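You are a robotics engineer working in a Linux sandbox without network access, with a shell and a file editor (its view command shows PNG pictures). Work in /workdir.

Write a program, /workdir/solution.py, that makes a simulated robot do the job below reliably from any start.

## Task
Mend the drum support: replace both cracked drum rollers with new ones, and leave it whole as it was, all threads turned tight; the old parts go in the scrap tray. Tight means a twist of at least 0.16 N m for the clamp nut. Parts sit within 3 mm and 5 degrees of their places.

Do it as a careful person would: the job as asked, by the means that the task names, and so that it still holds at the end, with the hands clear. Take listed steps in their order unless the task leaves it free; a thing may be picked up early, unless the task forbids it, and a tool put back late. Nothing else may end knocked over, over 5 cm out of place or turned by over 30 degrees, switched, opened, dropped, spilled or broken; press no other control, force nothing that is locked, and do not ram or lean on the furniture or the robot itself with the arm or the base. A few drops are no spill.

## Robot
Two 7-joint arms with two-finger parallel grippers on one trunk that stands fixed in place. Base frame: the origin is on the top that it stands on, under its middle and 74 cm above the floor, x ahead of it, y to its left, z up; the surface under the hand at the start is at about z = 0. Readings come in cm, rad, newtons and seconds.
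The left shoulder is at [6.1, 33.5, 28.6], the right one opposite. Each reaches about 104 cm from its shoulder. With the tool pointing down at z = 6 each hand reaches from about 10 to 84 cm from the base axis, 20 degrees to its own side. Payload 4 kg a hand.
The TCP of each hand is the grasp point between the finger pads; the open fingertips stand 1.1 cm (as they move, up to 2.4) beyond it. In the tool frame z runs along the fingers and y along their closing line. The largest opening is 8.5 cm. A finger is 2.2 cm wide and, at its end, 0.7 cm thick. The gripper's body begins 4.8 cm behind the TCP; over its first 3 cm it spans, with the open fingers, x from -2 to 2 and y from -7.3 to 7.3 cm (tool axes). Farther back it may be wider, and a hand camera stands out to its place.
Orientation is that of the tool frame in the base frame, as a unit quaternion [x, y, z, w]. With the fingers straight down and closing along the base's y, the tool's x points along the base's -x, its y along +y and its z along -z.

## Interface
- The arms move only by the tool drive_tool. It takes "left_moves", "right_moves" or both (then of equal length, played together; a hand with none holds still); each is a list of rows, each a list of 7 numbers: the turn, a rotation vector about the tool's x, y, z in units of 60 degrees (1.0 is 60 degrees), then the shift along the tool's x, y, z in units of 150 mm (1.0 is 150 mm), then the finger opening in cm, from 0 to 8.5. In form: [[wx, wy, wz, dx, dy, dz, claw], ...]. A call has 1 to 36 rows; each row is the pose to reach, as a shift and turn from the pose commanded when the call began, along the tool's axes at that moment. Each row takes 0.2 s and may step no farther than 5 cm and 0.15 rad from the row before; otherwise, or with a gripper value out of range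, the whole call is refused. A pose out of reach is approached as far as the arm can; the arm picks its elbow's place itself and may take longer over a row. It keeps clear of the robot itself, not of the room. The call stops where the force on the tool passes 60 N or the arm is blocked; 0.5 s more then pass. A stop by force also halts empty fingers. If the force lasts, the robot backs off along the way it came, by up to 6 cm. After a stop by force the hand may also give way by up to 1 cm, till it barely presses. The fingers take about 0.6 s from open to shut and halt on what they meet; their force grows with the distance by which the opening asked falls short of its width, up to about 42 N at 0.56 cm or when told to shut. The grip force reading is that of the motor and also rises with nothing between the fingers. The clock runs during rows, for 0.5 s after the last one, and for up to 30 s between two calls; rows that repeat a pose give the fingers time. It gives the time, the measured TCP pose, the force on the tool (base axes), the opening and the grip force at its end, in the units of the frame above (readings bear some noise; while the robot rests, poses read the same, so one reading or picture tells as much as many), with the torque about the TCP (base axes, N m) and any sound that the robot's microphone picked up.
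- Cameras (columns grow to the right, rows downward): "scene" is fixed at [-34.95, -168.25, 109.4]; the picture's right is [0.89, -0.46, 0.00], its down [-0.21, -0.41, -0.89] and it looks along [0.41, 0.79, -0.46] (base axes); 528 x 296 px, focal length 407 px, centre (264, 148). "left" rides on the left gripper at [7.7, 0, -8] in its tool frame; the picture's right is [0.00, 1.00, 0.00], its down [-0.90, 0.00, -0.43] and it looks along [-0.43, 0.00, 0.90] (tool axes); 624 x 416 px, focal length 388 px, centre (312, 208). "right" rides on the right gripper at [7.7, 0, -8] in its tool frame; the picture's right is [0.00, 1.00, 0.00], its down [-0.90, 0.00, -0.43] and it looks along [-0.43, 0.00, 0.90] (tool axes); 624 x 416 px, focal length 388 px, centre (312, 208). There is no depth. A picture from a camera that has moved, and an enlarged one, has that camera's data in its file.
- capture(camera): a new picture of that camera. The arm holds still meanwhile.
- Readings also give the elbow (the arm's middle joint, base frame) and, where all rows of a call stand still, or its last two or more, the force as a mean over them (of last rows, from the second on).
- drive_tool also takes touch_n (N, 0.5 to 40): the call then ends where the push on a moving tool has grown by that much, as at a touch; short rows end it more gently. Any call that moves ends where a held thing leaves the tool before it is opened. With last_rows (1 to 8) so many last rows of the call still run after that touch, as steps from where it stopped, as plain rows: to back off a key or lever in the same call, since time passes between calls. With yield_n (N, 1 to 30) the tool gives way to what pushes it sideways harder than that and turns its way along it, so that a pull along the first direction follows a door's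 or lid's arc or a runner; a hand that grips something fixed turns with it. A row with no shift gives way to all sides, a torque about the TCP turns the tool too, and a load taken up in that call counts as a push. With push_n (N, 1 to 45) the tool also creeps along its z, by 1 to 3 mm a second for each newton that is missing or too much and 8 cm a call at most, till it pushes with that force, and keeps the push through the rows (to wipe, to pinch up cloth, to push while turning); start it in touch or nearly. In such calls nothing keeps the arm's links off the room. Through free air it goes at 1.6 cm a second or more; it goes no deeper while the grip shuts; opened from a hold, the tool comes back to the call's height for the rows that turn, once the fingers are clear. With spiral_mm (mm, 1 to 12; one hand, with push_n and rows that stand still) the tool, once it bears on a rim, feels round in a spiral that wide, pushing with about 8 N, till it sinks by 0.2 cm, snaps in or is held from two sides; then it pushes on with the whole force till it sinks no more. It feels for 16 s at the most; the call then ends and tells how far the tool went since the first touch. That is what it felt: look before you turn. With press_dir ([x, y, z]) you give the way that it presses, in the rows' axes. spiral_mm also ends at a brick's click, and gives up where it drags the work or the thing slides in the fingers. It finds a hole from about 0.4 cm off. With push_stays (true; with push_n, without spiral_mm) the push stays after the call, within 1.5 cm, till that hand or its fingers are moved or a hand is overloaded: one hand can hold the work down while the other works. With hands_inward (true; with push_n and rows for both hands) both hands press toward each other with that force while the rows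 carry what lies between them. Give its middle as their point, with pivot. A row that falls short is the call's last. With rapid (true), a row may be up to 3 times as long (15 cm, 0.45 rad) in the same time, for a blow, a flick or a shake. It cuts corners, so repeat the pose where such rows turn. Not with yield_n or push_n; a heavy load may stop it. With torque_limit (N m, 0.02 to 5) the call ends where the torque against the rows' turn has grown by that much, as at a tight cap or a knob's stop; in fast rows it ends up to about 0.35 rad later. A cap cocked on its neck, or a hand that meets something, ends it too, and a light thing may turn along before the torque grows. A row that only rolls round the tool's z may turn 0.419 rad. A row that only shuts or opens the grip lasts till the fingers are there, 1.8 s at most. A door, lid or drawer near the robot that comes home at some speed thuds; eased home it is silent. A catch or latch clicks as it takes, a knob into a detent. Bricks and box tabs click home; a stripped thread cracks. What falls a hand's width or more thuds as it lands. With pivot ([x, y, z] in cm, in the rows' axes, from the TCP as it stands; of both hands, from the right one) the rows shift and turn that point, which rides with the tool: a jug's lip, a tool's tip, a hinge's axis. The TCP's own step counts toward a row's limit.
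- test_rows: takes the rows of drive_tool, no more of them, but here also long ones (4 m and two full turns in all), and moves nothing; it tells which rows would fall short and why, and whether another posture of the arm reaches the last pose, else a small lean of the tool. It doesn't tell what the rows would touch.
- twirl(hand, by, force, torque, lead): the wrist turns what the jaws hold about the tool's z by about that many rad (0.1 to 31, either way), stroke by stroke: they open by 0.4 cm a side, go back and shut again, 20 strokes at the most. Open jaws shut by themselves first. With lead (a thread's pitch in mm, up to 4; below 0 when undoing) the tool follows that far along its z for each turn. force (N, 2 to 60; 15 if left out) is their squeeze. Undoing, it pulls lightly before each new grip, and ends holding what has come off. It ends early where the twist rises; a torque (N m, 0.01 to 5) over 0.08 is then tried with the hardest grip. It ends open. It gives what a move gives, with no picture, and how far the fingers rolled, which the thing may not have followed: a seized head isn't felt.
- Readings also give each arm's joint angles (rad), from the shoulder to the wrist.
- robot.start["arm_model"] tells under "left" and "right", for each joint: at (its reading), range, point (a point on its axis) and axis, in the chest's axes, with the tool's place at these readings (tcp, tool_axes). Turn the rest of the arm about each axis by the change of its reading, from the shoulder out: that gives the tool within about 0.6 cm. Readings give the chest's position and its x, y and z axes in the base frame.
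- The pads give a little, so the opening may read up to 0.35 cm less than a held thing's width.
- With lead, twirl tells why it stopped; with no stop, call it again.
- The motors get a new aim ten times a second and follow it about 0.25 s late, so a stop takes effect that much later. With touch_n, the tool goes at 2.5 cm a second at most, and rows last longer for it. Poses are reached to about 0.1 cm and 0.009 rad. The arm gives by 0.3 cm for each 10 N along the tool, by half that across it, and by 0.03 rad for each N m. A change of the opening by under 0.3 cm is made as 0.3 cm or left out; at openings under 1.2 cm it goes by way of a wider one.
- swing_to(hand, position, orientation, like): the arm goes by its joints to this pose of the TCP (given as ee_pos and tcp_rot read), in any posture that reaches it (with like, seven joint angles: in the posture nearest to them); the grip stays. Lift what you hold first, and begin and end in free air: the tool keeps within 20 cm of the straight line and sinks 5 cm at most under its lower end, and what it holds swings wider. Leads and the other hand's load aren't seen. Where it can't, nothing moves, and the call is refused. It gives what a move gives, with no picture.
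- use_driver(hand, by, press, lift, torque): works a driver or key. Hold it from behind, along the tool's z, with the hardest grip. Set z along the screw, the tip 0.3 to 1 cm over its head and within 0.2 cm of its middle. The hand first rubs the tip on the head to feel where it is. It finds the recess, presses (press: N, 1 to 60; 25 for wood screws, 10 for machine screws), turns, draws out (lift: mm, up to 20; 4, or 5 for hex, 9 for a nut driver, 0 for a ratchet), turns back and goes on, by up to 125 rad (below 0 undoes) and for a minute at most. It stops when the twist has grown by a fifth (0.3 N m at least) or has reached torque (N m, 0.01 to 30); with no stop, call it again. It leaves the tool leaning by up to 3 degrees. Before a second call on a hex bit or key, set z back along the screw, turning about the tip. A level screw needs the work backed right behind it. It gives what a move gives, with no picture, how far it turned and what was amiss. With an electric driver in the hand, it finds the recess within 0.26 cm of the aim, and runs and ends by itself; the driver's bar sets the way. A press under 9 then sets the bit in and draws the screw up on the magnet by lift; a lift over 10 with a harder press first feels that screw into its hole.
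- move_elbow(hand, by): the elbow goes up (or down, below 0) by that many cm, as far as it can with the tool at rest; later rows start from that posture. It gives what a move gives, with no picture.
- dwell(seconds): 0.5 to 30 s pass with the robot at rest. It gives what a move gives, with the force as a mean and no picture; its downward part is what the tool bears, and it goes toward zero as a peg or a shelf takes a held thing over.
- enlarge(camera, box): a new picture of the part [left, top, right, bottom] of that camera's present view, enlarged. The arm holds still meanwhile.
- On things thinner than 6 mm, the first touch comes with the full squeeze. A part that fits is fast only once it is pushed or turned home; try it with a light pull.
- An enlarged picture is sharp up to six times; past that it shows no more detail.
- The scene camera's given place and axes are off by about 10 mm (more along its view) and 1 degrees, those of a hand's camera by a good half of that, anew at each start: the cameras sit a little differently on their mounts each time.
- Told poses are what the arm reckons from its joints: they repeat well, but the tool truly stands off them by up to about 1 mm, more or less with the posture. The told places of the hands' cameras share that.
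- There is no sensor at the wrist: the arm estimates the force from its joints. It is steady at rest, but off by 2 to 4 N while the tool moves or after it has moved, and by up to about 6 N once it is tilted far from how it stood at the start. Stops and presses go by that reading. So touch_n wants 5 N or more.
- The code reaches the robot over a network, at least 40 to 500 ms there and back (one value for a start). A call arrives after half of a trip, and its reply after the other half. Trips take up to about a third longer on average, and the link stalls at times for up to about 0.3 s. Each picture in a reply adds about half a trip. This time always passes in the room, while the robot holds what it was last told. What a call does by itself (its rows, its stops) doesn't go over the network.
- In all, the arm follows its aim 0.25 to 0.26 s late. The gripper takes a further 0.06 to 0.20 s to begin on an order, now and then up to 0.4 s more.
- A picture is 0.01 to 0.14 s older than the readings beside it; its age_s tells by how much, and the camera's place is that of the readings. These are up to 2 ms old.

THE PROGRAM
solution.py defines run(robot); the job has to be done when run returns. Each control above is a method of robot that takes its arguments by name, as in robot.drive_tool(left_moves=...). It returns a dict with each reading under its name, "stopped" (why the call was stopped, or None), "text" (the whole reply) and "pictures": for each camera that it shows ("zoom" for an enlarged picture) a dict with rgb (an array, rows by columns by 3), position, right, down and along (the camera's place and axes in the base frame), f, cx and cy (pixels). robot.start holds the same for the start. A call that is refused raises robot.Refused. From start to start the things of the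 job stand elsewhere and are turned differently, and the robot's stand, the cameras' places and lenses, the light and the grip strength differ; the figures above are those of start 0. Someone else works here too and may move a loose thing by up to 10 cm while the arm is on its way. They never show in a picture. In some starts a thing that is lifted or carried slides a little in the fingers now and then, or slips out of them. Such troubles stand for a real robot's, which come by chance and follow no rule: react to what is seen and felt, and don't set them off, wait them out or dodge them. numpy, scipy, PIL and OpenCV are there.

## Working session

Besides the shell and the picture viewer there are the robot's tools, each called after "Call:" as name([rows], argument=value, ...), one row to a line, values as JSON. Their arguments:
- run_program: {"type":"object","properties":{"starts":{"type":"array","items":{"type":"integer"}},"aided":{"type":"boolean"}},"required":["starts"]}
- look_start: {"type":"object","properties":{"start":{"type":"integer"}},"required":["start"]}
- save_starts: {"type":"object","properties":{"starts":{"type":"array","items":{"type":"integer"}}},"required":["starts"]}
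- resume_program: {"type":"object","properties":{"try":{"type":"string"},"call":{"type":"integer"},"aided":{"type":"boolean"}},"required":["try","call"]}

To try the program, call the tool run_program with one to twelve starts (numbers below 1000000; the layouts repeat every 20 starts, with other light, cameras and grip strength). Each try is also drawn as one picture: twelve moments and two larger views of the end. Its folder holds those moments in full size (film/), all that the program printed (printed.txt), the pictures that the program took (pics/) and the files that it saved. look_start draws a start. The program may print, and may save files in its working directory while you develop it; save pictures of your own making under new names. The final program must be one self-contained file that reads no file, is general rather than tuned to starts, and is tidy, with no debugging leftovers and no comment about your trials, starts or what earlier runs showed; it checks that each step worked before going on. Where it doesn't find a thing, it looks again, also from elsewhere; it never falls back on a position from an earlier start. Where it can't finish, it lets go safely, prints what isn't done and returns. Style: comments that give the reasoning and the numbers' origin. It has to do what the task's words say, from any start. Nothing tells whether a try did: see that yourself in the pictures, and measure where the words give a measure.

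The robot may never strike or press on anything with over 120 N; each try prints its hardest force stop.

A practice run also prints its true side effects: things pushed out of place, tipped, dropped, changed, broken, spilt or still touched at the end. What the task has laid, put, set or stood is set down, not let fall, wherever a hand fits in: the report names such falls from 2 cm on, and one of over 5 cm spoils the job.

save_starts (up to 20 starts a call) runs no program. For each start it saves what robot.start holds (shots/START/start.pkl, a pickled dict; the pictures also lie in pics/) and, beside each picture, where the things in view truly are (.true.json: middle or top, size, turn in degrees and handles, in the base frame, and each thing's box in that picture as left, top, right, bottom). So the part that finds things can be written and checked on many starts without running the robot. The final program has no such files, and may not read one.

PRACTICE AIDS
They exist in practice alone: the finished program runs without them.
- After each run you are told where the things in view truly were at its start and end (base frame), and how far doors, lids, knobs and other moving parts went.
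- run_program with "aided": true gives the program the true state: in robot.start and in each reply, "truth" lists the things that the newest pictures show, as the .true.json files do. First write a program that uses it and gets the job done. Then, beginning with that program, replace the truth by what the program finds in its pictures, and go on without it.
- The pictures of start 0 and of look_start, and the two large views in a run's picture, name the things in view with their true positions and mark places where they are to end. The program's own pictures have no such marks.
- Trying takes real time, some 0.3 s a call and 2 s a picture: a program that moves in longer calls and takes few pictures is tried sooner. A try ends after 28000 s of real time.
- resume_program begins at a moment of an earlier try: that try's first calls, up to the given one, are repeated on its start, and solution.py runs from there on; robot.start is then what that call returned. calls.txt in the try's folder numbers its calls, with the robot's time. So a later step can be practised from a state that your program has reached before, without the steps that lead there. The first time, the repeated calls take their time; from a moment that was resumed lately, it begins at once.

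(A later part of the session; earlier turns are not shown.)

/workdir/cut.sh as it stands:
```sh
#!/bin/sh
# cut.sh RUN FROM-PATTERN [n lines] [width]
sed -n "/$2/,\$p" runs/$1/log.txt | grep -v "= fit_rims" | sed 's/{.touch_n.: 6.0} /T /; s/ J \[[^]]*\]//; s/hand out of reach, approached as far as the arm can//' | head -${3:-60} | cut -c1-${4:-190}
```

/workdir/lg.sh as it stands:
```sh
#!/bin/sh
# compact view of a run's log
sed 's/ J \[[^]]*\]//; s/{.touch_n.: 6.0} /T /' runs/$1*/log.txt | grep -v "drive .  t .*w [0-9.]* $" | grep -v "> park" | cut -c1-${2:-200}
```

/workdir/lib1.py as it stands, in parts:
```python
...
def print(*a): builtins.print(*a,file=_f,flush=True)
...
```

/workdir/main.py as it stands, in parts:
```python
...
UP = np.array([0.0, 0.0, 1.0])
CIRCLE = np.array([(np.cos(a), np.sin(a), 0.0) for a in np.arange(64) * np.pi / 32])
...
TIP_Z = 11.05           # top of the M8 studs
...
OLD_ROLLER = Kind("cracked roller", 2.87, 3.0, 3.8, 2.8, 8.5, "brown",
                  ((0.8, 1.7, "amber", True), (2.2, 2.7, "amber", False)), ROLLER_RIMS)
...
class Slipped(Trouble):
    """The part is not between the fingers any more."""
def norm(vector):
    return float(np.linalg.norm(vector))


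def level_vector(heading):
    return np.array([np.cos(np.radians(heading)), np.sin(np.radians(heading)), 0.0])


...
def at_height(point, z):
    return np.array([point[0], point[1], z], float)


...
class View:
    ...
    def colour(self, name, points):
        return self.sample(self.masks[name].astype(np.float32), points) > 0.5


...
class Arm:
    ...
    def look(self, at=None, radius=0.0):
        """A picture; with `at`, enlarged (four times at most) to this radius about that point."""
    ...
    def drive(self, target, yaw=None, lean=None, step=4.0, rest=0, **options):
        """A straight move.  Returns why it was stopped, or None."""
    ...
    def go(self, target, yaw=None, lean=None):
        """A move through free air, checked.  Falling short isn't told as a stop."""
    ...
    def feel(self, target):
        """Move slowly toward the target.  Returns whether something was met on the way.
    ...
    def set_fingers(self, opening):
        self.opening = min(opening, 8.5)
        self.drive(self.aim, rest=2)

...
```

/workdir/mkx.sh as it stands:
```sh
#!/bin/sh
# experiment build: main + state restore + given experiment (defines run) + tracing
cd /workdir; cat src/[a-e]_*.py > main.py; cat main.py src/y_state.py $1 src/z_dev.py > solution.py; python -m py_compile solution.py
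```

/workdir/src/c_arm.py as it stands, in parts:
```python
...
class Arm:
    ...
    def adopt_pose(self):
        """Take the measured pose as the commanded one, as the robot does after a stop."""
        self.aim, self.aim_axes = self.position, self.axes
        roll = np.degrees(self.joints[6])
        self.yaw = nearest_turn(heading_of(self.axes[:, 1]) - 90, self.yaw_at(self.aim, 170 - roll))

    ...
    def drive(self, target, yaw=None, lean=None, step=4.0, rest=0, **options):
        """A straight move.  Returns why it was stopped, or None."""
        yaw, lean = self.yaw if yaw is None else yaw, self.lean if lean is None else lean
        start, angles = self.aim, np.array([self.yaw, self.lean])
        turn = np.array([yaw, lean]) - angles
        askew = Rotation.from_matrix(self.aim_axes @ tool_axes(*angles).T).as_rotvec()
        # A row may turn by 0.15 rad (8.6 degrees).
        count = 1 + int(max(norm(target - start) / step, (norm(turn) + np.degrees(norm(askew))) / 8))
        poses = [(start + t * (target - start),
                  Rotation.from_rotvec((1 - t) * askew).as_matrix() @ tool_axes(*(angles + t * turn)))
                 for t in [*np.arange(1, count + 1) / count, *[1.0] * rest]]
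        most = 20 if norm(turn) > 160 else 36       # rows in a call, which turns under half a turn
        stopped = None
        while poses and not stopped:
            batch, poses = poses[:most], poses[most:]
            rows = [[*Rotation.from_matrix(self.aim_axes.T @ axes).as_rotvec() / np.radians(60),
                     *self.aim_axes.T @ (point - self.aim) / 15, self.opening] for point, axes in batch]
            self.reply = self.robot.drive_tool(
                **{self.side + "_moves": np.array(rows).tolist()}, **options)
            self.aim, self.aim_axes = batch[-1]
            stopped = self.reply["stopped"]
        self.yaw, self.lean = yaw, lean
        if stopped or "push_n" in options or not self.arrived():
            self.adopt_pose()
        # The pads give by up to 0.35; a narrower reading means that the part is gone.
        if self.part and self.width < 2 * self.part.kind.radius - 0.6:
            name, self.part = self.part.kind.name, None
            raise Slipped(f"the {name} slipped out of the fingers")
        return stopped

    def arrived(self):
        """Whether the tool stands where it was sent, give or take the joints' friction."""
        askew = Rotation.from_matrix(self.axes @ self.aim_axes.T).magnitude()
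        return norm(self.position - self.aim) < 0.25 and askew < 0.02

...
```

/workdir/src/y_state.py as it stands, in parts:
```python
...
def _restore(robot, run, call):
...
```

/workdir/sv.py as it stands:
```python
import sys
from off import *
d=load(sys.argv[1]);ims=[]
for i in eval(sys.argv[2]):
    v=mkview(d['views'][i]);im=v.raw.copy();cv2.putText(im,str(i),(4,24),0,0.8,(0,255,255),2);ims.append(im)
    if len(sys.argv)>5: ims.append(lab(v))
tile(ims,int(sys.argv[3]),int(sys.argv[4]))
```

View /workdir/v/a.png

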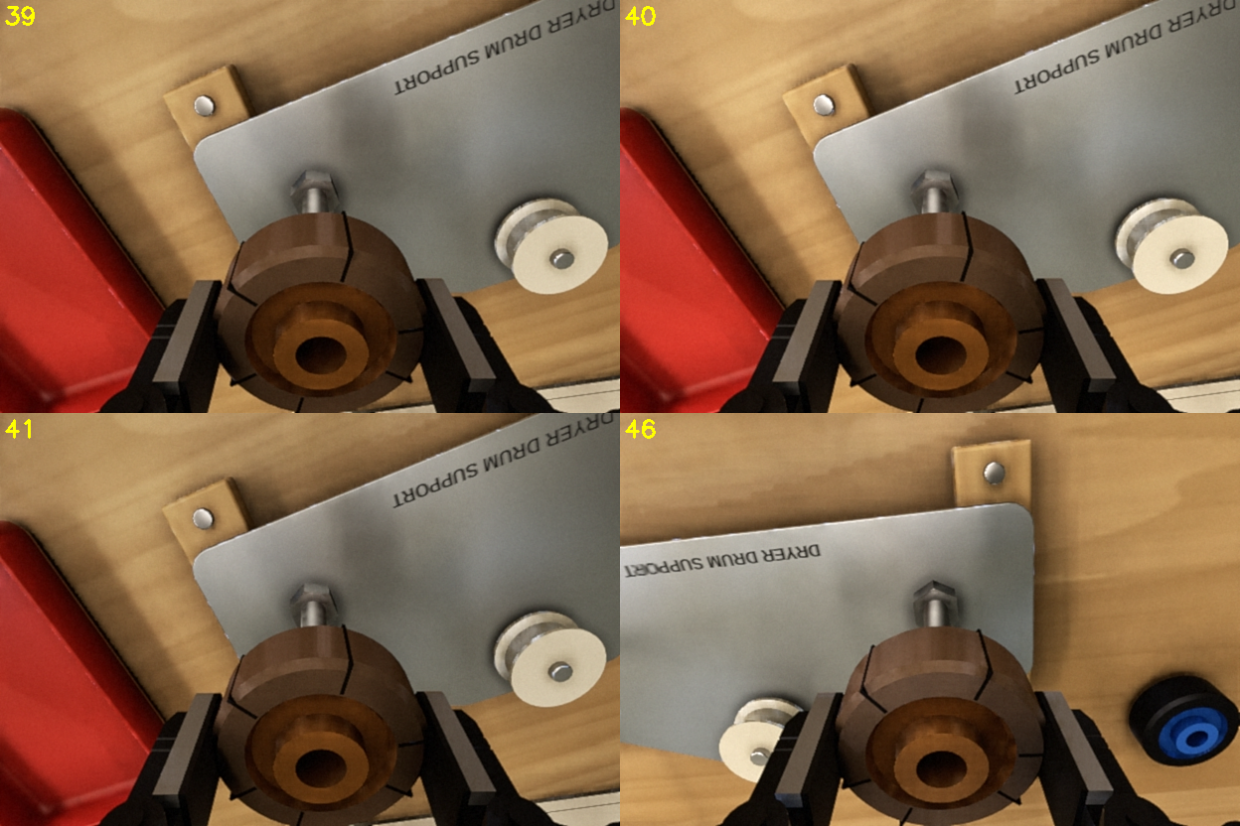

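```bash
cd /workdir && cat > x4.py <<'EOF'

def run(robot):
    job, done = _restore(robot, '024_start24', 168)
    arm = job.arms[0]; arm.opening = 0.0
    seat = at_height(arm.studs[0], 3.8)
    top = at_height(arm.aim, TIP_Z - 0.7 + OLD_ROLLER.grip)
    def check(what):
        arm.drive(top, step=1.0)
        near_half = seat + 0.95 * CIRCLE[CIRCLE @ level_vector(arm.yaw) < 0]
        b = arm.look().colour("brass", near_half).mean()
        print(what, 'brass', b)
        return b > 0.5
    if check('start'): return
    yaw = arm.yaw
    arm.feel(at_height(top, 6.0)); print('down at', arm.position)
    if check('touch'): return
    arm.feel(at_height(top, 6.0)); arm.drive(arm.aim, yaw + 40); arm.drive(arm.aim, yaw)
    if check('twist'): return
    arm.feel(at_height(top, 6.0)); arm.drive(arm.aim, yaw + 60, push_n=15); arm.drive(arm.aim, yaw, push_n=15)
    if check('press twist'): return
    arm.feel(at_height(top, 6.0)); arm.set_fingers(7); arm.set_fingers(0)
    if check('regrip'): return
    arm.feel(at_height(top, 6.0)); arm.drive(arm.aim, yaw + 60, push_n=40); arm.drive(arm.aim, yaw, push_n=40)
    if check('hard press twist'): return
EOF
./mkx.sh x4.py
```

```text
(no output)
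```

Call:
resume_program(try="024_start24", call=168, aided=true)

```text
start 24: the program ran to its end; ended at 827 s after 24 calls; force stops 0; side effects: dr bracket is still touched; picture: runs/025_start24/film.png
truly, at the start (base frame, cm): tie bar middle [60.0, 0.0, 8.6], turned -90.0 degrees; drum roller middle [45.4, 30.0, 1.5], turned 24.0 degrees; axle spacer middle [60.0, 10.0, 7.5], turned -90.0 degrees; drum roller middle [70.3, 24.6, 1.5], turned 116.0 degrees; axle spacer middle [60.0, -10.0, 7.5], turned -90.0 degrees; clamp nut middle [60.0, 10.0, 9.9], turned -90.0 degrees; clamp nut middle [60.0, -10.0, 9.9], turned -90.0 degrees; cracked drum roller middle [60.0, 10.0, 5.3], turned -90.0 degrees; cracked drum roller middle [60.0, -10.0, 5.3], turned -90.0 degrees; scrap top [60.0, -29.0, 0.4], turned -90.0 degrees; scrap tray middle [60.0, -29.0, 1.5], turned -90.0 degrees
truly, at the end (base frame, cm): tie bar middle [45.4, 0.0, 0.5], turned -90.0 degrees; drum roller middle [45.4, 30.0, 1.5], turned 24.0 degrees; axle spacer middle [38.9, 17.0, 0.7], turned -94.0 degrees; drum roller middle [70.3, 24.6, 1.5], turned 116.0 degrees; clamp nut middle [46.5, 19.9, 0.8], turned 123.0 degrees; cracked drum roller middle [60.0, 10.0, 5.3], turned -90.0 degrees; cracked drum roller middle [60.0, -10.0, 5.3], turned -93.0 degrees; scrap top [60.0, -29.0, 0.4], turned -90.0 degrees; scrap tray middle [60.0, -29.0, 1.5], turned -90.0 degrees; leaflet middle [91.5, -3.5, 13.3], turned -101.0 degrees
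start brass 0.0
down at [ 60.01 -10.04   6.65]
touch brass 0.0
twist brass 0.0
press twist brass 0.0
regrip brass 0.53125
```

```bash
cd /workdir; ./lg.sh 025_start24 220 | tail -22; python sv.py 025_start24 "[3,4]" 2 620
```

```text
#2 V0 cracked roller[60.0, -10.0, 11.8]t1
BRASS 0.0 [85. 78. 67.] yellower [-0.3  -0.27 -0.23]
#3 drive r T t 789.0 p [60.02, -10.05, 6.72] F [-1.0, -1.6, 0.4] w 5.77 ['TOUCH']
#4 drive r T t 790.2 p [60.01, -10.04, 6.73] F [-0.9, -0.8, 0.8] w 5.77 ['TOUCH']
#6 V1 cracked roller[60.0, -10.0, 11.8]t0
BRASS 0.0 [85. 78. 66.] yellower [-0.31 -0.27 -0.24]
#7 drive r T t 797.1 p [59.96, -10.09, 6.71] F [-1.0, -0.2, 1.6] w 5.77 ['TOUCH']
#8 drive r T t 798.3 p [59.95, -10.08, 6.71] F [-0.5, -0.3, 2.3] w 5.77 ['TOUCH']
#12 V2 cracked roller[59.9, -10.0, 11.8]t0
BRASS 0.0 [83. 76. 66.] yellower [-0.3  -0.27 -0.23]
#13 drive r T t 809.0 p [59.96, -9.96, 6.73] F [-0.7, -0.6, 2.1] w 5.77 ['TOUCH']
#14 drive r T t 810.3 p [60.0, -9.95, 6.74] F [-1.5, -2.0, 1.8] w 5.77 ['TOUCH']
#15 drive r {'push_n': 15} t 812.6 p [60.01, -9.94, 6.73] F [-6.9, -2.7, 15.8] w 5.77 
#16 drive r {'push_n': 15} t 814.8 p [60.08, -10.03, 6.71] F [-3.2, -3.0, 15.7] w 5.77 
#18 V3 cracked roller[59.9, -10.0, 10.9]t0
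BRASS 0.0 [84. 79. 69.] yellower [-0.31 -0.28 -0.25]
#19 drive r T t 821.4 p [59.97, -10.05, 6.67] F [1.3, 0.1, 0.4] w 5.77 ['TOUCH']
#20 drive r T t 822.6 p [59.96, -10.05, 6.67] F [1.4, 0.1, 0.2] w 5.77 ['TOUCH']
#23 drive r  t 826.7 p [59.96, -10.01, 11.05] F [1.9, 1.3, -1.0] w 0.82 ['stopped in row 6 (right hand): the held thing left the tool; the commanded pose is now the measured one']
#24 V4 cracked roller[60.0, -10.0, 5.3]t0
BRASS 0.53 [96. 57. 29.] yellower [-0.04  0.15  0.6 ]
```

View /workdir/v/a.png

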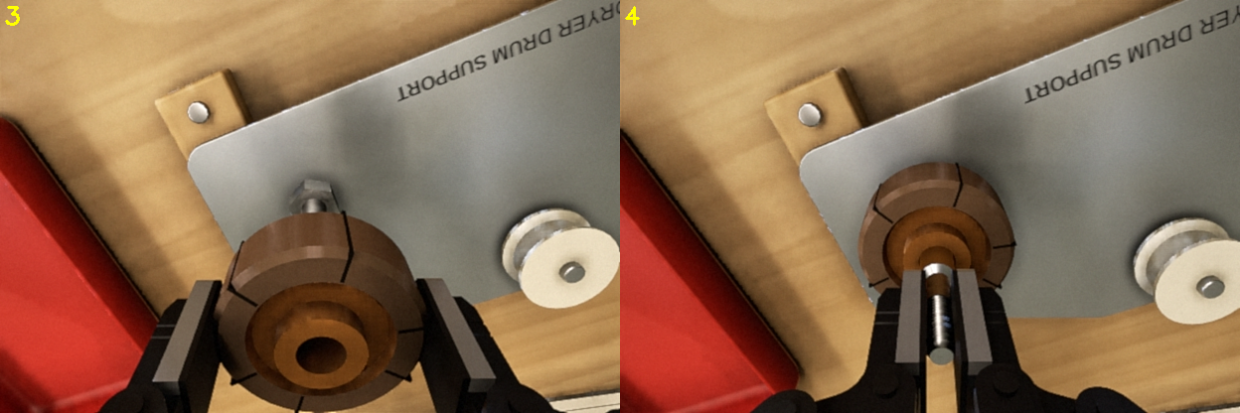

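```bash
cd /workdir && for r in runs/024*; do echo $r $(grep -E "bring  cracked|INJECT cracked|leave_washer RAISED|BRASS" $r/log.txt | sed 's/ *> bring.*/|/; s/ *INJECT.*/inj/; s/.*RAISED.*/slip/; s/ *BRASS \([0-9.]*\).*/\1/'); done; ./cut.sh 012_start29 "bring  cracked roller0" 16 170; cat runs/012_start29/printed.txt; for r in runs/012*; do echo $r $(cat $r/printed.txt | cut -c1-80); done
```

```text
runs/024_start23 | 1.0 | 1.0
runs/024_start24 | slip 0.0 0.0 0.0 0.0 0.0 0.0 | slip inj slip 0.0 1.0
runs/024_start27
runs/024_start30 | 1.0 | 1.0
runs/024_start32 | inj slip 0.0 1.0 | 1.0
runs/024_start39 | 1.0 | 1.0
runs/024_start40 | 1.0 | 0.0 1.0
runs/024_start42
runs/024_start45 | 1.0 | 1.0
runs/024_start48 | 1.0 | slip 1.0
runs/024_start53
runs/024_start57 | 1.0
> bring  cracked roller0@[55.0, -14.99, 3.8] scrap
 > pick  cracked roller0@[55.0, -14.99, 3.8] scrap
  = plan_pick  cracked roller0@[55.0, -14.99, 3.8] scrap -> (right,[55.0, -15.04, 6.6],-24.31,0)
  > park  left
   #154 drive l  t 756.1 p [28.99, 49.53, 38.12] F [2.3, -1.3, -0.2] w 3.44 
  #155 drive r  t 760.1 p [54.97, -15.3, 14.64] F [-1.2, 1.6, -0.3] w 8.53 
  #156 drive r  t 761.7 p [55.05, -15.0, 15.09] F [-1.5, 0.6, -0.5] w 8.53 
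  #157 drive r T t 767.3 p [54.95, -14.99, 6.66] F [-0.8, 0.9, 0.4] w 8.53 
  #158 drive r  t 769.3 p [54.95, -15.01, 6.64] F [-1.0, 0.7, 0.3] w 5.8 
  #159 drive r  t 771.8 p [55.0, -15.01, 15.11] F [0.4, 1.1, -0.9] w 5.8 
 > scrap  right cracked roller0@[55.0, -14.99, 3.8]
  #160 drive r  t 774.2 p [54.98, -34.17, 15.06] F [-0.7, 1.6, -1.7] w 5.8 
  #161 V38 cracked roller[55.0, -34.2, 13.7]t0 scrap tray[55.0, -34.0, 1.5]t0
  = find_slab (V38) red [55.0, -34.24, 0.0] -> ([55.0, -33.99, 0.0],0.00,0.70)
   #162 drive r  t 777.1 p [59.12, -33.91, 14.97] F [-2.2, 0.9, -0.4] w 5.8 
   #163 drive r T t 785.1 p [59.16, -33.87, 3.27] F [-1.9, 0.9, 1.0] w 5.8 ['TOUCH']
Both rollers are replaced, the nuts are tight and the old rollers are in the tray.
runs/012_start21 Both rollers are replaced, the nuts are tight and the old rollers are in the tra
runs/012_start23 the tie bar slipped out of the fingers; looking for it Stopped: the tie bar could not be gripped. Not done: take off the tie bar; take
runs/012_start24 the cracked roller slipped out of the fingers; looking for it Stopped: the cracked roller is not to be seen. Not done: scrap the right cracke
runs/012_start25 Both rollers are replaced, the nuts are tight and the old rollers are in the tra
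runs/012_start26 Both rollers are replaced, the nuts are tight and the old rollers are in the tra
runs/012_start29 Both rollers are replaced, the nuts are tight and the old rollers are in the tra
runs/012_start31 Both rollers are replaced, the nuts are tight and the old rollers are in the tra
runs/012_start34 Both rollers are replaced, the nuts are tight and the old rollers are in the tra
runs/012_start35 Both rollers are replaced, the nuts are tight and the old rollers are in the tra
runs/012_start36 Both rollers are replaced, the nuts are tight and the old rollers are in the tra
runs/012_start37 Both rollers are replaced, the nuts are tight and the old rollers are in the tra
runs/012_start38 Both rollers are replaced, the nuts are tight and the old rollers are in the tra
```

```bash
cd /workdir && cat > x4.py <<'EOF'

def run(robot):
    job, done = _restore(robot, '024_start24', 168)
    arm = job.arms[0]; arm.opening = 0.0
    seat = at_height(arm.studs[0], 3.8)
    top = at_height(arm.aim, TIP_Z - 0.7 + OLD_ROLLER.grip)
    def check(what):
        arm.drive(top, step=1.0)
        near_half = seat + 0.95 * CIRCLE[CIRCLE @ level_vector(arm.yaw) < 0]
        b = arm.look().colour("brass", near_half).mean()
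        print(what, 'brass', b, arm.width)
        return b > 0.5 or arm.width < 3
    if check('start'): return
    for off in (0.25, -0.25, 0.4, -0.4, 0.55, -0.55):
        low = at_height(top, 7.5 + 2.8)
        arm.feel(low); print('down at', arm.position)
        side = off * level_vector(arm.yaw + 90)
        arm.drive(low + side, rest=2); print(arm.reply['right_force'], arm.position)
        arm.drive(low + side + 1.4 * UP, step=0.1); print(arm.reply['right_force'], arm.position)
        if check(f'wipe {off}'): return
EOF
./mkx.sh x4.py
```

```text
(no output)
```

Call:
resume_program(try="024_start24", call=168, aided=true)

```text
start 24: the program ran to its end; ended at 817 s after 23 calls; force stops 0; side effects: dr worn1 is still touched; picture: runs/026_start24/film.png
truly, at the start (base frame, cm): tie bar middle [60.0, 0.0, 8.6], turned -90.0 degrees; drum roller middle [45.4, 30.0, 1.5], turned 24.0 degrees; axle spacer middle [60.0, 10.0, 7.5], turned -90.0 degrees; drum roller middle [70.3, 24.6, 1.5], turned 116.0 degrees; axle spacer middle [60.0, -10.0, 7.5], turned -90.0 degrees; clamp nut middle [60.0, 10.0, 9.9], turned -90.0 degrees; clamp nut middle [60.0, -10.0, 9.9], turned -90.0 degrees; cracked drum roller middle [60.0, 10.0, 5.3], turned -90.0 degrees; cracked drum roller middle [60.0, -10.0, 5.3], turned -90.0 degrees; scrap top [60.0, -29.0, 0.4], turned -90.0 degrees; scrap tray middle [60.0, -29.0, 1.5], turned -90.0 degrees
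truly, at the end (base frame, cm): tie bar middle [45.4, 0.0, 0.5], turned -90.0 degrees; drum roller middle [45.4, 30.0, 1.5], turned 24.0 degrees; thrust washer middle [60.0, -10.0, 3.7], turned -87.0 degrees; drum roller middle [70.3, 24.6, 1.5], turned 116.0 degrees; cracked drum roller middle [60.0, 10.0, 5.3], turned -90.0 degrees; cracked drum roller middle [59.8, -10.2, 11.1], turned -91.0 degrees; scrap top [60.0, -29.0, 0.4], turned -90.0 degrees; scrap tray middle [60.0, -29.0, 1.5], turned -90.0 degrees; leaflet middle [91.5, -3.5, 13.3], turned -101.0 degrees
start brass 0.0 5.77
down at [ 59.98 -10.07  10.21]
[-2.8, -3.9, 1.6] [60.02 -9.95 10.32]
[1.2, -0.3, -1.4] [60.09 -9.79 11.7 ]
wipe 0.25 brass 0.0 5.77
down at [ 59.97 -10.08  10.24]
[1.6, 2.2, -0.6] [ 59.93 -10.08  10.29]
[0.8, -1.1, -1.0] [ 59.92 -10.26  11.67]
wipe -0.25 brass 0.0 5.77
down at [ 60.01 -10.03  10.3 ]
[-3.2, -5.5, 1.3] [60.04 -9.95 10.32]
[-1.4, -7.5, -6.2] [60.11 -9.78 11.29]
wipe 0.4 brass 0.0 5.77
down at [59.98 -9.78 11.98]
[-4.5, 2.8, 23.0] [59.98 -9.81 11.98]
[7.7, 12.0, 5.0] [ 59.95 -10.13  10.49]
wipe -0.4 brass 1.0 5.77
```

```bash
cd /workdir && sed 's/ J \[[^]]*\]//; s/{.touch_n.: 6.0} /T /' runs/026_start24/log.txt | cut -c1-200; python sv.py 026_start24 "[1,2,3,4]" 2 620
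```

```text
#1 drive r  t 783.9 p [59.94, -10.04, 13.19] F [-0.6, -0.2, -1.8] w 5.77 
#2 V0 cracked roller[60.0, -10.0, 11.7]t1
BRASS 0.0 [94. 87. 74.] yellower [-0.3  -0.27 -0.23]
#3 drive r T t 786.5 p [59.98, -10.07, 10.29] F [-1.0, 0.2, -0.6] w 5.77 
#4 drive r  t 787.7 p [60.02, -9.95, 10.4] F [-2.8, -3.9, 1.6] w 5.77 
#5 drive r  t 791.3 p [60.09, -9.79, 11.78] F [1.2, -0.3, -1.4] w 5.77 
#6 drive r  t 792.3 p [59.96, -10.04, 13.21] F [-0.5, -0.2, -2.2] w 5.77 
#7 V1 cracked roller[60.0, -10.0, 11.8]t1
BRASS 0.0 [90. 83. 71.] yellower [-0.31 -0.27 -0.24]
#8 drive r T t 795.0 p [59.97, -10.08, 10.32] F [-0.6, 0.5, 0.1] w 5.77 
#9 drive r  t 796.2 p [59.93, -10.08, 10.37] F [1.6, 2.2, -0.6] w 5.77 
#10 drive r  t 799.8 p [59.92, -10.26, 11.75] F [0.8, -1.1, -1.0] w 5.77 
#11 drive r  t 800.9 p [60.01, -10.01, 13.21] F [-0.3, -1.8, -2.0] w 5.77 
#12 V2 cracked roller[60.0, -10.0, 11.8]t1
BRASS 0.0 [88. 82. 71.] yellower [-0.3  -0.28 -0.23]
#13 drive r T t 803.5 p [60.01, -10.03, 10.38] F [-0.7, -0.6, 0.5] w 5.77 
#14 drive r  t 804.7 p [60.04, -9.95, 10.4] F [-3.2, -5.5, 1.3] w 5.77 
#15 drive r  t 808.4 p [60.11, -9.78, 11.37] F [-1.4, -7.5, -6.2] w 5.77 
#16 drive r  t 809.4 p [60.0, -9.72, 13.54] F [-0.3, -1.8, -2.5] w 5.77 
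#17 V3 cracked roller[60.0, -9.7, 12.1]t0
BRASS 0.0 [96. 88. 75.] yellower [-0.3  -0.27 -0.24]
#18 drive r T t 811.6 p [60.0, -9.77, 12.06] F [-1.0, -1.7, 1.4] w 5.77 ['TOUCH']
#19 drive r T t 812.8 p [59.98, -9.78, 12.06] F [-1.0, -0.6, 1.2] w 5.77 ['TOUCH']
#20 drive r  t 814.0 p [59.98, -9.81, 12.06] F [-4.5, 2.8, 23.0] w 5.77 
#21 drive r  t 816.0 p [59.95, -10.13, 10.57] F [7.7, 12.0, 5.0] w 5.77 
#22 drive r  t 817.2 p [59.84, -10.24, 12.48] F [6.2, 7.0, -6.8] w 5.77 
#23 V4 thrust washer[60.0, -10.0, 3.7]t0 cracked roller[59.8, -10.2, 11.1]t1
BRASS 1.0 [101.  62.   6.] yellower [1.44 1.5  1.7 ]
```

View /workdir/v/a.png

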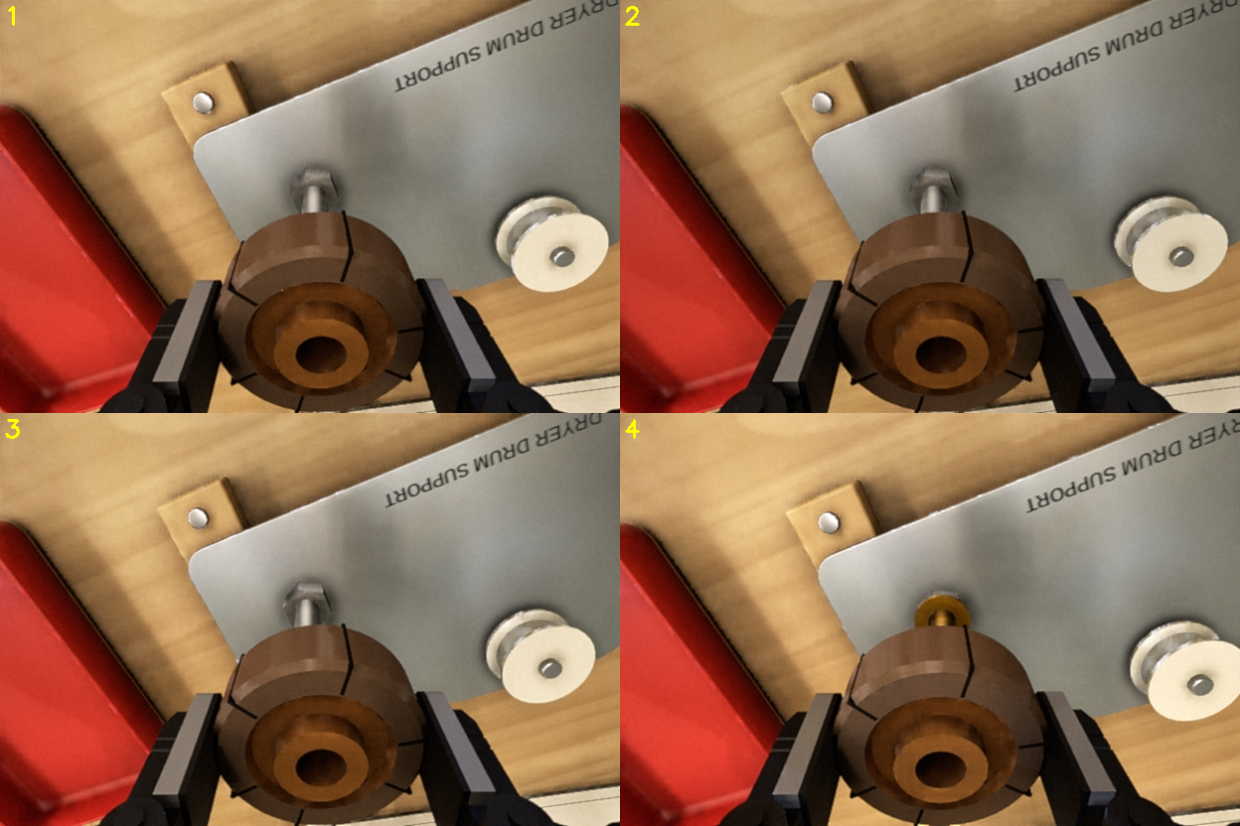

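```bash
cd /workdir && grep -E "#15[4-6] " runs/012_start29/log.txt | cut -c1-300; grep -h "out of reach" runs/024*/log.txt | sed 's/.*\[.\(left\|right\) hand/hand/' | sed 's/[0-9.]\+/N/g' | sort | uniq -c | sort -rn | head; sed -n 1,12p runs/012_start29/calls.txt | cut -c1-200; grep -E "^ *15[4-6]" runs/012_start29/calls.txt | cut -c1-400
```

```text
   #154 drive l  t 756.1 p [28.99, 49.53, 38.12] F [2.3, -1.3, -0.2] w 3.44 J [-0.8, -0.1, -0.2, 1.7, -0.0, 1.5, 2.5] 
  #155 drive r  t 760.1 p [54.97, -15.3, 14.64] F [-1.2, 1.6, -0.3] w 8.53 J [-0.2, 0.9, -1.1, 1.4, 0.9, 1.3, 1.7] 
  #156 drive r  t 761.7 p [55.05, -15.0, 15.09] F [-1.5, 0.6, -0.5] w 8.53 J [-0.2, 0.9, -1.1, 1.4, 0.8, 1.3, 1.7] 
     27 hand out of reach, approached as far as the arm can: row N']
     12 hand out of reach, approached as far as the arm can: row N (row N: the arm would meet the other arm; short by N cm and N rad)']
1 0.9 s drive_tool
2 3.5 s drive_tool
3 4.4 s drive_tool
4 7.8 s drive_tool
5 10.8 s drive_tool
6 10.9 s capture
7 13.1 s drive_tool
8 13.2 s capture
9 15.4 s drive_tool
10 15.5 s capture
11 17.6 s drive_tool
12 17.8 s capture
154 756.1 s drive_tool
155 760.1 s drive_tool
156 761.7 s drive_tool
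```

```bash
cd /workdir && cat > x4.py <<'EOF'

def run(robot):
    job, done = _restore(robot, '024_start24', 168)
    arm = job.arms[0]; arm.opening = 0.0
    seat = at_height(arm.studs[0], 3.8)
    top = at_height(arm.aim, TIP_Z - 0.7 + OLD_ROLLER.grip)
    def check(what):
        arm.go(top)
        near_half = seat + 0.95 * CIRCLE[CIRCLE @ level_vector(arm.yaw) < 0]
        b = arm.look().colour("brass", near_half).mean()
        print(what, 'brass', b, arm.width)
        return b > 0.5 or arm.width < 3
    if check('start'): return
    for way in (1, -1, 1, -1, 1, -1):
        low = at_height(top, 7.0 + 2.8)
        arm.feel(low); print('down at', arm.position)
        arm.drive(arm.aim + 2.2 * UP, step=0.1, push_n=15, press_dir=[0, way, 0]); print(arm.reply['right_force'], arm.position)
        if check(f'wipe {way}'): return
EOF
./mkx.sh x4.py
```

```text
(no output)
```

Call:
resume_program(try="024_start24", call=168, aided=true)

```text
start 24: the program ran to its end; ended at 794 s after 7 calls; force stops 0; side effects: dr worn1 is still touched; picture: runs/027_start24/film.png
truly, at the start (base frame, cm): tie bar middle [60.0, 0.0, 8.6], turned -90.0 degrees; drum roller middle [45.4, 30.0, 1.5], turned 24.0 degrees; axle spacer middle [60.0, 10.0, 7.5], turned -90.0 degrees; drum roller middle [70.3, 24.6, 1.5], turned 116.0 degrees; axle spacer middle [60.0, -10.0, 7.5], turned -90.0 degrees; clamp nut middle [60.0, 10.0, 9.9], turned -90.0 degrees; clamp nut middle [60.0, -10.0, 9.9], turned -90.0 degrees; cracked drum roller middle [60.0, 10.0, 5.3], turned -90.0 degrees; cracked drum roller middle [60.0, -10.0, 5.3], turned -90.0 degrees; scrap top [60.0, -29.0, 0.4], turned -90.0 degrees; scrap tray middle [60.0, -29.0, 1.5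], turned -90.0 degrees
truly, at the end (base frame, cm): tie bar middle [45.4, 0.0, 0.5], turned -90.0 degrees; drum roller middle [45.4, 30.0, 1.5], turned 24.0 degrees; drum roller middle [70.3, 24.6, 1.5], turned 116.0 degrees; cracked drum roller middle [60.0, 10.0, 5.3], turned -90.0 degrees; cracked drum roller middle [60.0, -9.7, 11.8], turned -90.0 degrees; scrap top [60.0, -29.0, 0.4], turned -90.0 degrees; scrap tray middle [60.0, -29.0, 1.5], turned -90.0 degrees; leaflet middle [91.5, -3.5, 13.3], turned -101.0 degrees
start brass 0.0 5.77
down at [ 59.97 -10.07   9.76]
[-6.2, -11.8, -8.2] [60.2  -9.8  11.19]
Traceback (most recent call last):
  File "solution.py", line 1447, in run
    try: _run(_Proxy(robot))
         ~~~~^^^^^^^^^^^^^^^
  File "solution.py", line 1375, in run
    if check(f'wipe {way}'): return
       ~~~~~^^^^^^^^^^^^^^^
  File "solution.py", line 1365, in check
    arm.go(top)
    ~~~~~~^^^^^
  File "solution.py", line 502, in go
    raise Stuck(f"the {self.side} hand did not get to {np.round(target, 1)}")
<run_path>.Stuck: the right hand did not get to [ 60.  -10.   13.2]
```

```bash
cd /workdir && sed 's/ J \[[^]]*\]//; s/{.touch_n.: 6.0} /T /' runs/027_start24/log.txt | cut -c1-200
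```

```text
#1 drive r  t 783.9 p [59.94, -10.04, 13.19] F [-0.7, -0.2, -1.8] w 5.77 
#2 V0 cracked roller[60.0, -10.0, 11.7]t1
BRASS 0.0 [93. 87. 74.] yellower [-0.3  -0.27 -0.23]
#3 drive r T t 786.8 p [59.97, -10.07, 9.84] F [-0.7, -0.6, 1.2] w 5.77 
#4 drive r {'push_n': 15, 'press_dir': [0, 1, 0]} t 791.8 p [60.2, -9.8, 11.27] F [-6.2, -11.8, -8.2] w 5.77 
#5 drive r  t 792.6 p [60.19, -9.77, 13.65] F [-1.4, -9.5, -4.6] w 5.77 
#6 drive r  t 793.4 p [59.98, -9.72, 13.61] F [0.0, -5.8, -1.3] w 5.77 
#7 drive r  t 794.2 p [60.0, -9.76, 13.26] F [-0.8, -2.4, 0.6] w 5.77 
Traceback (most recent call last):
  File "solution.py", line 1447, in run
    try: _run(_Proxy(robot))
         ~~~~^^^^^^^^^^^^^^^
  File "solution.py", line 1375, in run
    if check(f'wipe {way}'): return
       ~~~~~^^^^^^^^^^^^^^^
  File "solution.py", line 1365, in check
    arm.go(top)
    ~~~~~~^^^^^
  File "solution.py", line 502, in go
    raise Stuck(f"the {self.side} hand did not get to {np.round(target, 1)}")
<run_path>.Stuck: the right hand did not get to [ 60.  -10.   13.2]
```

```bash
cd /workdir && python - <<'EOF'
import re
s=open('src/c_arm.py').read()
old=s[s.index("        most = 20 if norm(turn) > 160"):s.index("    def arrived(self):")]
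new='''        most = 20 if norm(turn) > 160 else 36       # rows in a call, which turns under half a turn
        stopped = None
        while poses and not stopped:
            stopped, poses = self.play(poses[:most], **options), poses[most:]
        self.yaw, self.lean = yaw, lean
        if stopped or "push_n" in options or not self.arrived():
            self.adopt_pose()
        return stopped

    def play(self, poses, **options):
        """One call through these (position, axes).  Returns why it was stopped, or None."""
        rows = [[*Rotation.from_matrix(self.aim_axes.T @ axes).as_rotvec() / np.radians(60),
                 *self.aim_axes.T @ (point - self.aim) / 15, self.opening] for point, axes in poses]
        self.reply = self.robot.drive_tool(**{self.side + "_moves": np.array(rows).tolist()}, **options)
        self.aim, self.aim_axes = poses[-1]
        # The pads give by up to 0.35; a narrower reading means that the part is gone.
        if self.part and self.width < 2 * self.part.kind.radius - 0.6:
            name, self.part = self.part.kind.name, None
            self.adopt_pose()
            raise Slipped(f"the {name} slipped out of the fingers")
        return self.reply["stopped"]

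'''
s=s.replace(old,new)
open('src/c_arm.py','w').write(s)
EOF
cat > x4.py <<'EOF'

def run(robot):
    job, done = _restore(robot, '024_start24', 168)
    arm = job.arms[0]; arm.opening = 0.0
    seat = at_height(arm.studs[0], 3.8)
    top = at_height(arm.aim, TIP_Z - 0.7 + OLD_ROLLER.grip)
    def check(what):
        arm.go(top)
        near_half = seat + 0.95 * CIRCLE[CIRCLE @ level_vector(arm.yaw) < 0]
        b = arm.look().colour("brass", near_half).mean()
        print(what, 'brass', b, arm.width)
        return b > 0.5 or arm.width < 3
    if check('start'): return
    for way in (1, -1, 1, -1, 1, -1, 1, -1):
        side = way * level_vector(arm.yaw + 90)
        path = [top - d * UP for d in (1, 2, 2.5, 3, 3)] + [top + side - d * UP for d in np.arange(3, 0.5, -0.1)] + [top, top]
        if arm.play([(p, arm.aim_axes) for p in path]): arm.adopt_pose()
        if check(f'wipe {way}'): return
EOF
./mkx.sh x4.py
```

```text
(no output)
```

Call:
resume_program(try="024_start24", call=168, aided=true)

```text
start 24: the program ran to its end; ended at 848 s after 26 calls; force stops 0; side effects: dr worn1 is still touched; picture: runs/028_start24/film.png
truly, at the start (base frame, cm): tie bar middle [60.0, 0.0, 8.6], turned -90.0 degrees; drum roller middle [45.4, 30.0, 1.5], turned 24.0 degrees; axle spacer middle [60.0, 10.0, 7.5], turned -90.0 degrees; drum roller middle [70.3, 24.6, 1.5], turned 116.0 degrees; axle spacer middle [60.0, -10.0, 7.5], turned -90.0 degrees; clamp nut middle [60.0, 10.0, 9.9], turned -90.0 degrees; clamp nut middle [60.0, -10.0, 9.9], turned -90.0 degrees; cracked drum roller middle [60.0, 10.0, 5.3], turned -90.0 degrees; cracked drum roller middle [60.0, -10.0, 5.3], turned -90.0 degrees; scrap top [60.0, -29.0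, 0.4], turned -90.0 degrees; scrap tray middle [60.0, -29.0, 1.5], turned -90.0 degrees
truly, at the end (base frame, cm): tie bar middle [45.4, 0.0, 0.5], turned -90.0 degrees; drum roller middle [45.4, 30.0, 1.5], turned 24.0 degrees; drum roller middle [70.3, 24.6, 1.5], turned 116.0 degrees; cracked drum roller middle [60.0, 10.0, 5.3], turned -90.0 degrees; cracked drum roller middle [59.9, -10.1, 11.8], turned -91.0 degrees; scrap top [60.0, -29.0, 0.4], turned -90.0 degrees; scrap tray middle [60.0, -29.0, 1.5], turned -90.0 degrees; leaflet middle [91.5, -3.5, 13.3], turned -101.0 degrees
start brass 0.0 5.77
wipe 1 brass 0.0 5.77
wipe -1 brass 0.0 5.77
wipe 1 brass 0.0 5.77
wipe -1 brass 0.0 5.77
wipe 1 brass 0.0 5.77
wipe -1 brass 0.0 5.77
wipe 1 brass 0.0 5.77
wipe -1 brass 0.0 5.77
```

```bash
cd /workdir && sed 's/ J \[[^]]*\]//; s/{.touch_n.: 6.0} /T /' runs/028_start24/log.txt | cut -c1-200
```

```text
#1 drive r  t 783.9 p [59.94, -10.04, 13.19] F [-0.6, -0.2, -1.8] w 5.77 
#2 V0 cracked roller[60.0, -10.0, 11.7]t1
BRASS 0.0 [94. 87. 74.] yellower [-0.3  -0.27 -0.23]
#3 drive r  t 791.1 p [59.93, -10.08, 13.23] F [1.1, 0.7, -0.7] w 5.77 
#4 drive r  t 792.0 p [59.93, -10.08, 13.23] F [1.2, 0.7, -0.7] w 5.77 
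#5 V1 cracked roller[60.0, -10.0, 11.8]t1
BRASS 0.0 [98. 91. 77.] yellower [-0.3  -0.27 -0.23]
#6 drive r  t 799.2 p [59.91, -10.09, 13.2] F [0.2, -0.5, -1.1] w 5.77 
#7 drive r  t 800.0 p [59.91, -10.09, 13.17] F [0.3, -0.5, -1.1] w 5.77 
#8 V2 cracked roller[59.9, -10.1, 11.7]t1
BRASS 0.0 [87. 80. 68.] yellower [-0.3  -0.27 -0.24]
#9 drive r  t 807.2 p [59.9, -10.07, 13.2] F [0.0, -0.9, -1.1] w 5.77 
#10 drive r  t 808.0 p [59.9, -10.06, 13.21] F [0.2, -0.9, -1.1] w 5.77 
#11 V3 cracked roller[59.9, -10.0, 11.8]t1
BRASS 0.0 [89. 82. 71.] yellower [-0.3  -0.27 -0.23]
#12 drive r  t 815.2 p [59.89, -10.06, 13.18] F [0.1, -0.7, -0.5] w 5.77 
#13 drive r  t 816.0 p [59.91, -10.06, 13.22] F [0.2, -0.7, -0.5] w 5.77 
#14 V4 cracked roller[59.9, -10.0, 11.8]t1
BRASS 0.0 [90. 83. 71.] yellower [-0.3  -0.28 -0.24]
#15 drive r  t 823.3 p [59.96, -10.06, 13.2] F [-0.2, -1.3, -1.2] w 5.77 
#16 drive r  t 824.1 p [59.99, -10.05, 13.21] F [-0.3, -1.4, -1.4] w 5.77 
#17 V5 cracked roller[60.0, -10.0, 11.8]t1
BRASS 0.0 [91. 83. 71.] yellower [-0.3  -0.28 -0.24]
#18 drive r  t 831.3 p [59.88, -10.04, 13.19] F [0.0, -1.1, -1.0] w 5.77 
#19 drive r  t 832.1 p [59.89, -10.05, 13.22] F [-0.1, -1.1, -1.0] w 5.77 
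#20 V6 cracked roller[59.9, -10.0, 11.8]t1
BRASS 0.0 [88. 80. 69.] yellower [-0.3  -0.28 -0.24]
#21 drive r  t 839.3 p [59.96, -10.07, 13.18] F [0.6, -0.3, -2.1] w 5.77 
#22 drive r  t 840.1 p [59.96, -10.07, 13.16] F [0.6, -0.3, -2.0] w 5.77 
#23 V7 cracked roller[60.0, -10.0, 11.7]t0
BRASS 0.0 [83. 76. 66.] yellower [-0.31 -0.28 -0.24]
#24 drive r  t 847.3 p [59.93, -10.09, 13.18] F [0.1, -1.6, -2.0] w 5.77 
#25 drive r  t 848.1 p [59.93, -10.09, 13.19] F [0.0, -1.6, -2.0] w 5.77 
#26 V8 cracked roller[59.9, -10.1, 11.8]t0
BRASS 0.0 [88. 81. 70.] yellower [-0.3  -0.27 -0.24]
```

```bash
cd /workdir && cat > x4.py <<'EOF'

def run(robot):
    job, done = _restore(robot, '024_start24', 168)
    arm, eye = job.arms; arm.opening = 0.0; eye.opening = 8.5
    seat = at_height(arm.studs[0], 3.8)
    top = at_height(arm.aim, TIP_Z - 0.7 + OLD_ROLLER.grip)
    eye.go(np.array([38, 5, 30.0]), -20, 30)
    eye.go(np.array([45, -6, 20.0]), -15, 65)
    eye.go(np.array([47, -6.5, 12.3]), -15, 65)
    def peek():
        eye.look(arm.position - 2.8 * UP, 2.5)
    eye.look(); peek()
    side = level_vector(arm.yaw + 90)
    arm.drive(top - 3 * UP, step=1); peek()
    arm.play([(p, arm.aim_axes) for p in [top + side - d * UP for d in np.arange(3, 1.0, -0.1)]]); peek()
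    arm.play([(p, arm.aim_axes) for p in [top + side - d * UP for d in np.arange(1, 0.0, -0.1)]]); peek()
    arm.play([(top, arm.aim_axes)] * 2); peek()
EOF
./mkx.sh x4.py
```

```text
(no output)
```

Call:
resume_program(try="024_start24", call=168, aided=true)

```text
start 24: the program ran to its end; ended at 791 s after 4 calls; force stops 0; side effects: dr worn1 is still touched; picture: runs/029_start24/film.png
truly, at the start (base frame, cm): tie bar middle [60.0, 0.0, 8.6], turned -90.0 degrees; drum roller middle [45.4, 30.0, 1.5], turned 24.0 degrees; axle spacer middle [60.0, 10.0, 7.5], turned -90.0 degrees; drum roller middle [70.3, 24.6, 1.5], turned 116.0 degrees; axle spacer middle [60.0, -10.0, 7.5], turned -90.0 degrees; clamp nut middle [60.0, 10.0, 9.9], turned -90.0 degrees; clamp nut middle [60.0, -10.0, 9.9], turned -90.0 degrees; cracked drum roller middle [60.0, 10.0, 5.3], turned -90.0 degrees; cracked drum roller middle [60.0, -10.0, 5.3], turned -90.0 degrees; scrap top [60.0, -29.0, 0.4], turned -90.0 degrees; scrap tray middle [60.0, -29.0, 1.5], turned -90.0 degrees
truly, at the end (base frame, cm): tie bar middle [45.4, 0.0, 0.5], turned -90.0 degrees; drum roller middle [45.4, 30.0, 1.5], turned 24.0 degrees; drum roller middle [70.3, 24.6, 1.5], turned 116.0 degrees; cracked drum roller middle [60.0, 10.0, 5.3], turned -90.0 degrees; cracked drum roller middle [60.0, -10.0, 11.8], turned -90.0 degrees; scrap top [60.0, -29.0, 0.4], turned -90.0 degrees; scrap tray middle [60.0, -29.0, 1.5], turned -90.0 degrees; leaflet middle [91.5, -3.5, 13.3], turned -101.0 degrees
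Traceback (most recent call last):
  File "solution.py", line 1449, in run
    try: _run(_Proxy(robot))
         ~~~~^^^^^^^^^^^^^^^
  File "solution.py", line 1368, in run
    eye.go(np.array([45, -6, 20.0]), -15, 65)
    ~~~~~~^^^^^^^^^^^^^^^^^^^^^^^^^^^^^^^^^^^
  File "solution.py", line 505, in go
    raise Stuck(f"the {self.side} hand did not get to {np.round(target, 1)}")
<run_path>.Stuck: the left hand did not get to [45. -6. 20.]
```

```bash
cd /workdir && r=$(ls runs | tail -1); echo $r; sed 's/ J \[[^]]*\]//; s/{.touch_n.: 6.0} /T /' runs/$r/log.txt | cut -c1-200; python sv.py $r "range(6)" 2 620
```

```text
029_start24
#1 drive l  t 787.1 p [38.06, 5.16, 30.12] F [-0.9, 0.1, 2.6] w 8.5 
#2 drive l  t 789.7 p [39.42, 2.82, 28.07] F [0.1, 0.5, 2.9] w 8.5 ['left hand out of reach, approached as far as the arm can: row 2 (row 2: joint 6 at its end (1 is at the shoulder); short by 3.3 cm 
#3 drive l  t 790.5 p [39.39, 2.79, 27.94] F [0.5, -0.4, 2.8] w 8.5 ['left hand out of reach, approached as far as the arm can: row 1 (row 1: joint 6 at its end (1 is at the shoulder); short by 3.2 cm
#4 drive l  t 791.3 p [39.44, 2.7, 27.81] F [0.5, -1.1, 3.3] w 8.5 ['left hand out of reach, approached as far as the arm can: row 1 (row 1: joint 6 at its end (1 is at the shoulder); short by 3.1 cm 
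Traceback (most recent call last):
  File "solution.py", line 1449, in run
    try: _run(_Proxy(robot))
         ~~~~^^^^^^^^^^^^^^^
  File "solution.py", line 1368, in run
    eye.go(np.array([45, -6, 20.0]), -15, 65)
    ~~~~~~^^^^^^^^^^^^^^^^^^^^^^^^^^^^^^^^^^^
  File "solution.py", line 505, in go
    raise Stuck(f"the {self.side} hand did not get to {np.round(target, 1)}")
<run_path>.Stuck: the left hand did not get to [45. -6. 20.]
Traceback (most recent call last):
  File "/workdir/sv.py", line 5, in <module>
    v=mkview(d['views'][i]);im=v.raw.copy();cv2.putText(im,str(i),(4,24),0,0.8,(0,255,255),2);ims.append(im)
             ~~~~~~~~~~^^^
IndexError: list index out of range
```

View /workdir/v/a.png

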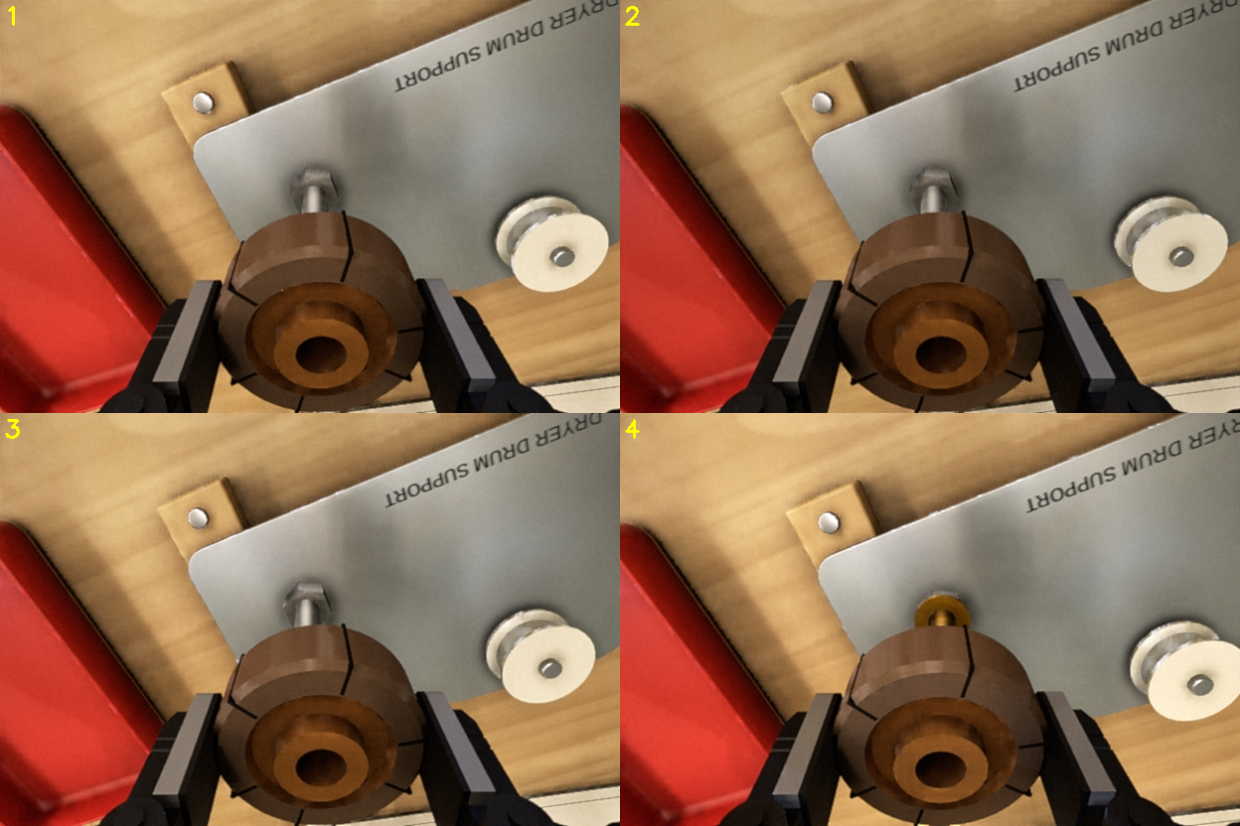

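```bash
cd /workdir && sed -i 's/-20, 30)/-20, -30)/; s/-15, 65)/-15, -65)/' x4.py && ./mkx.sh x4.py
```

```text
(no output)
```

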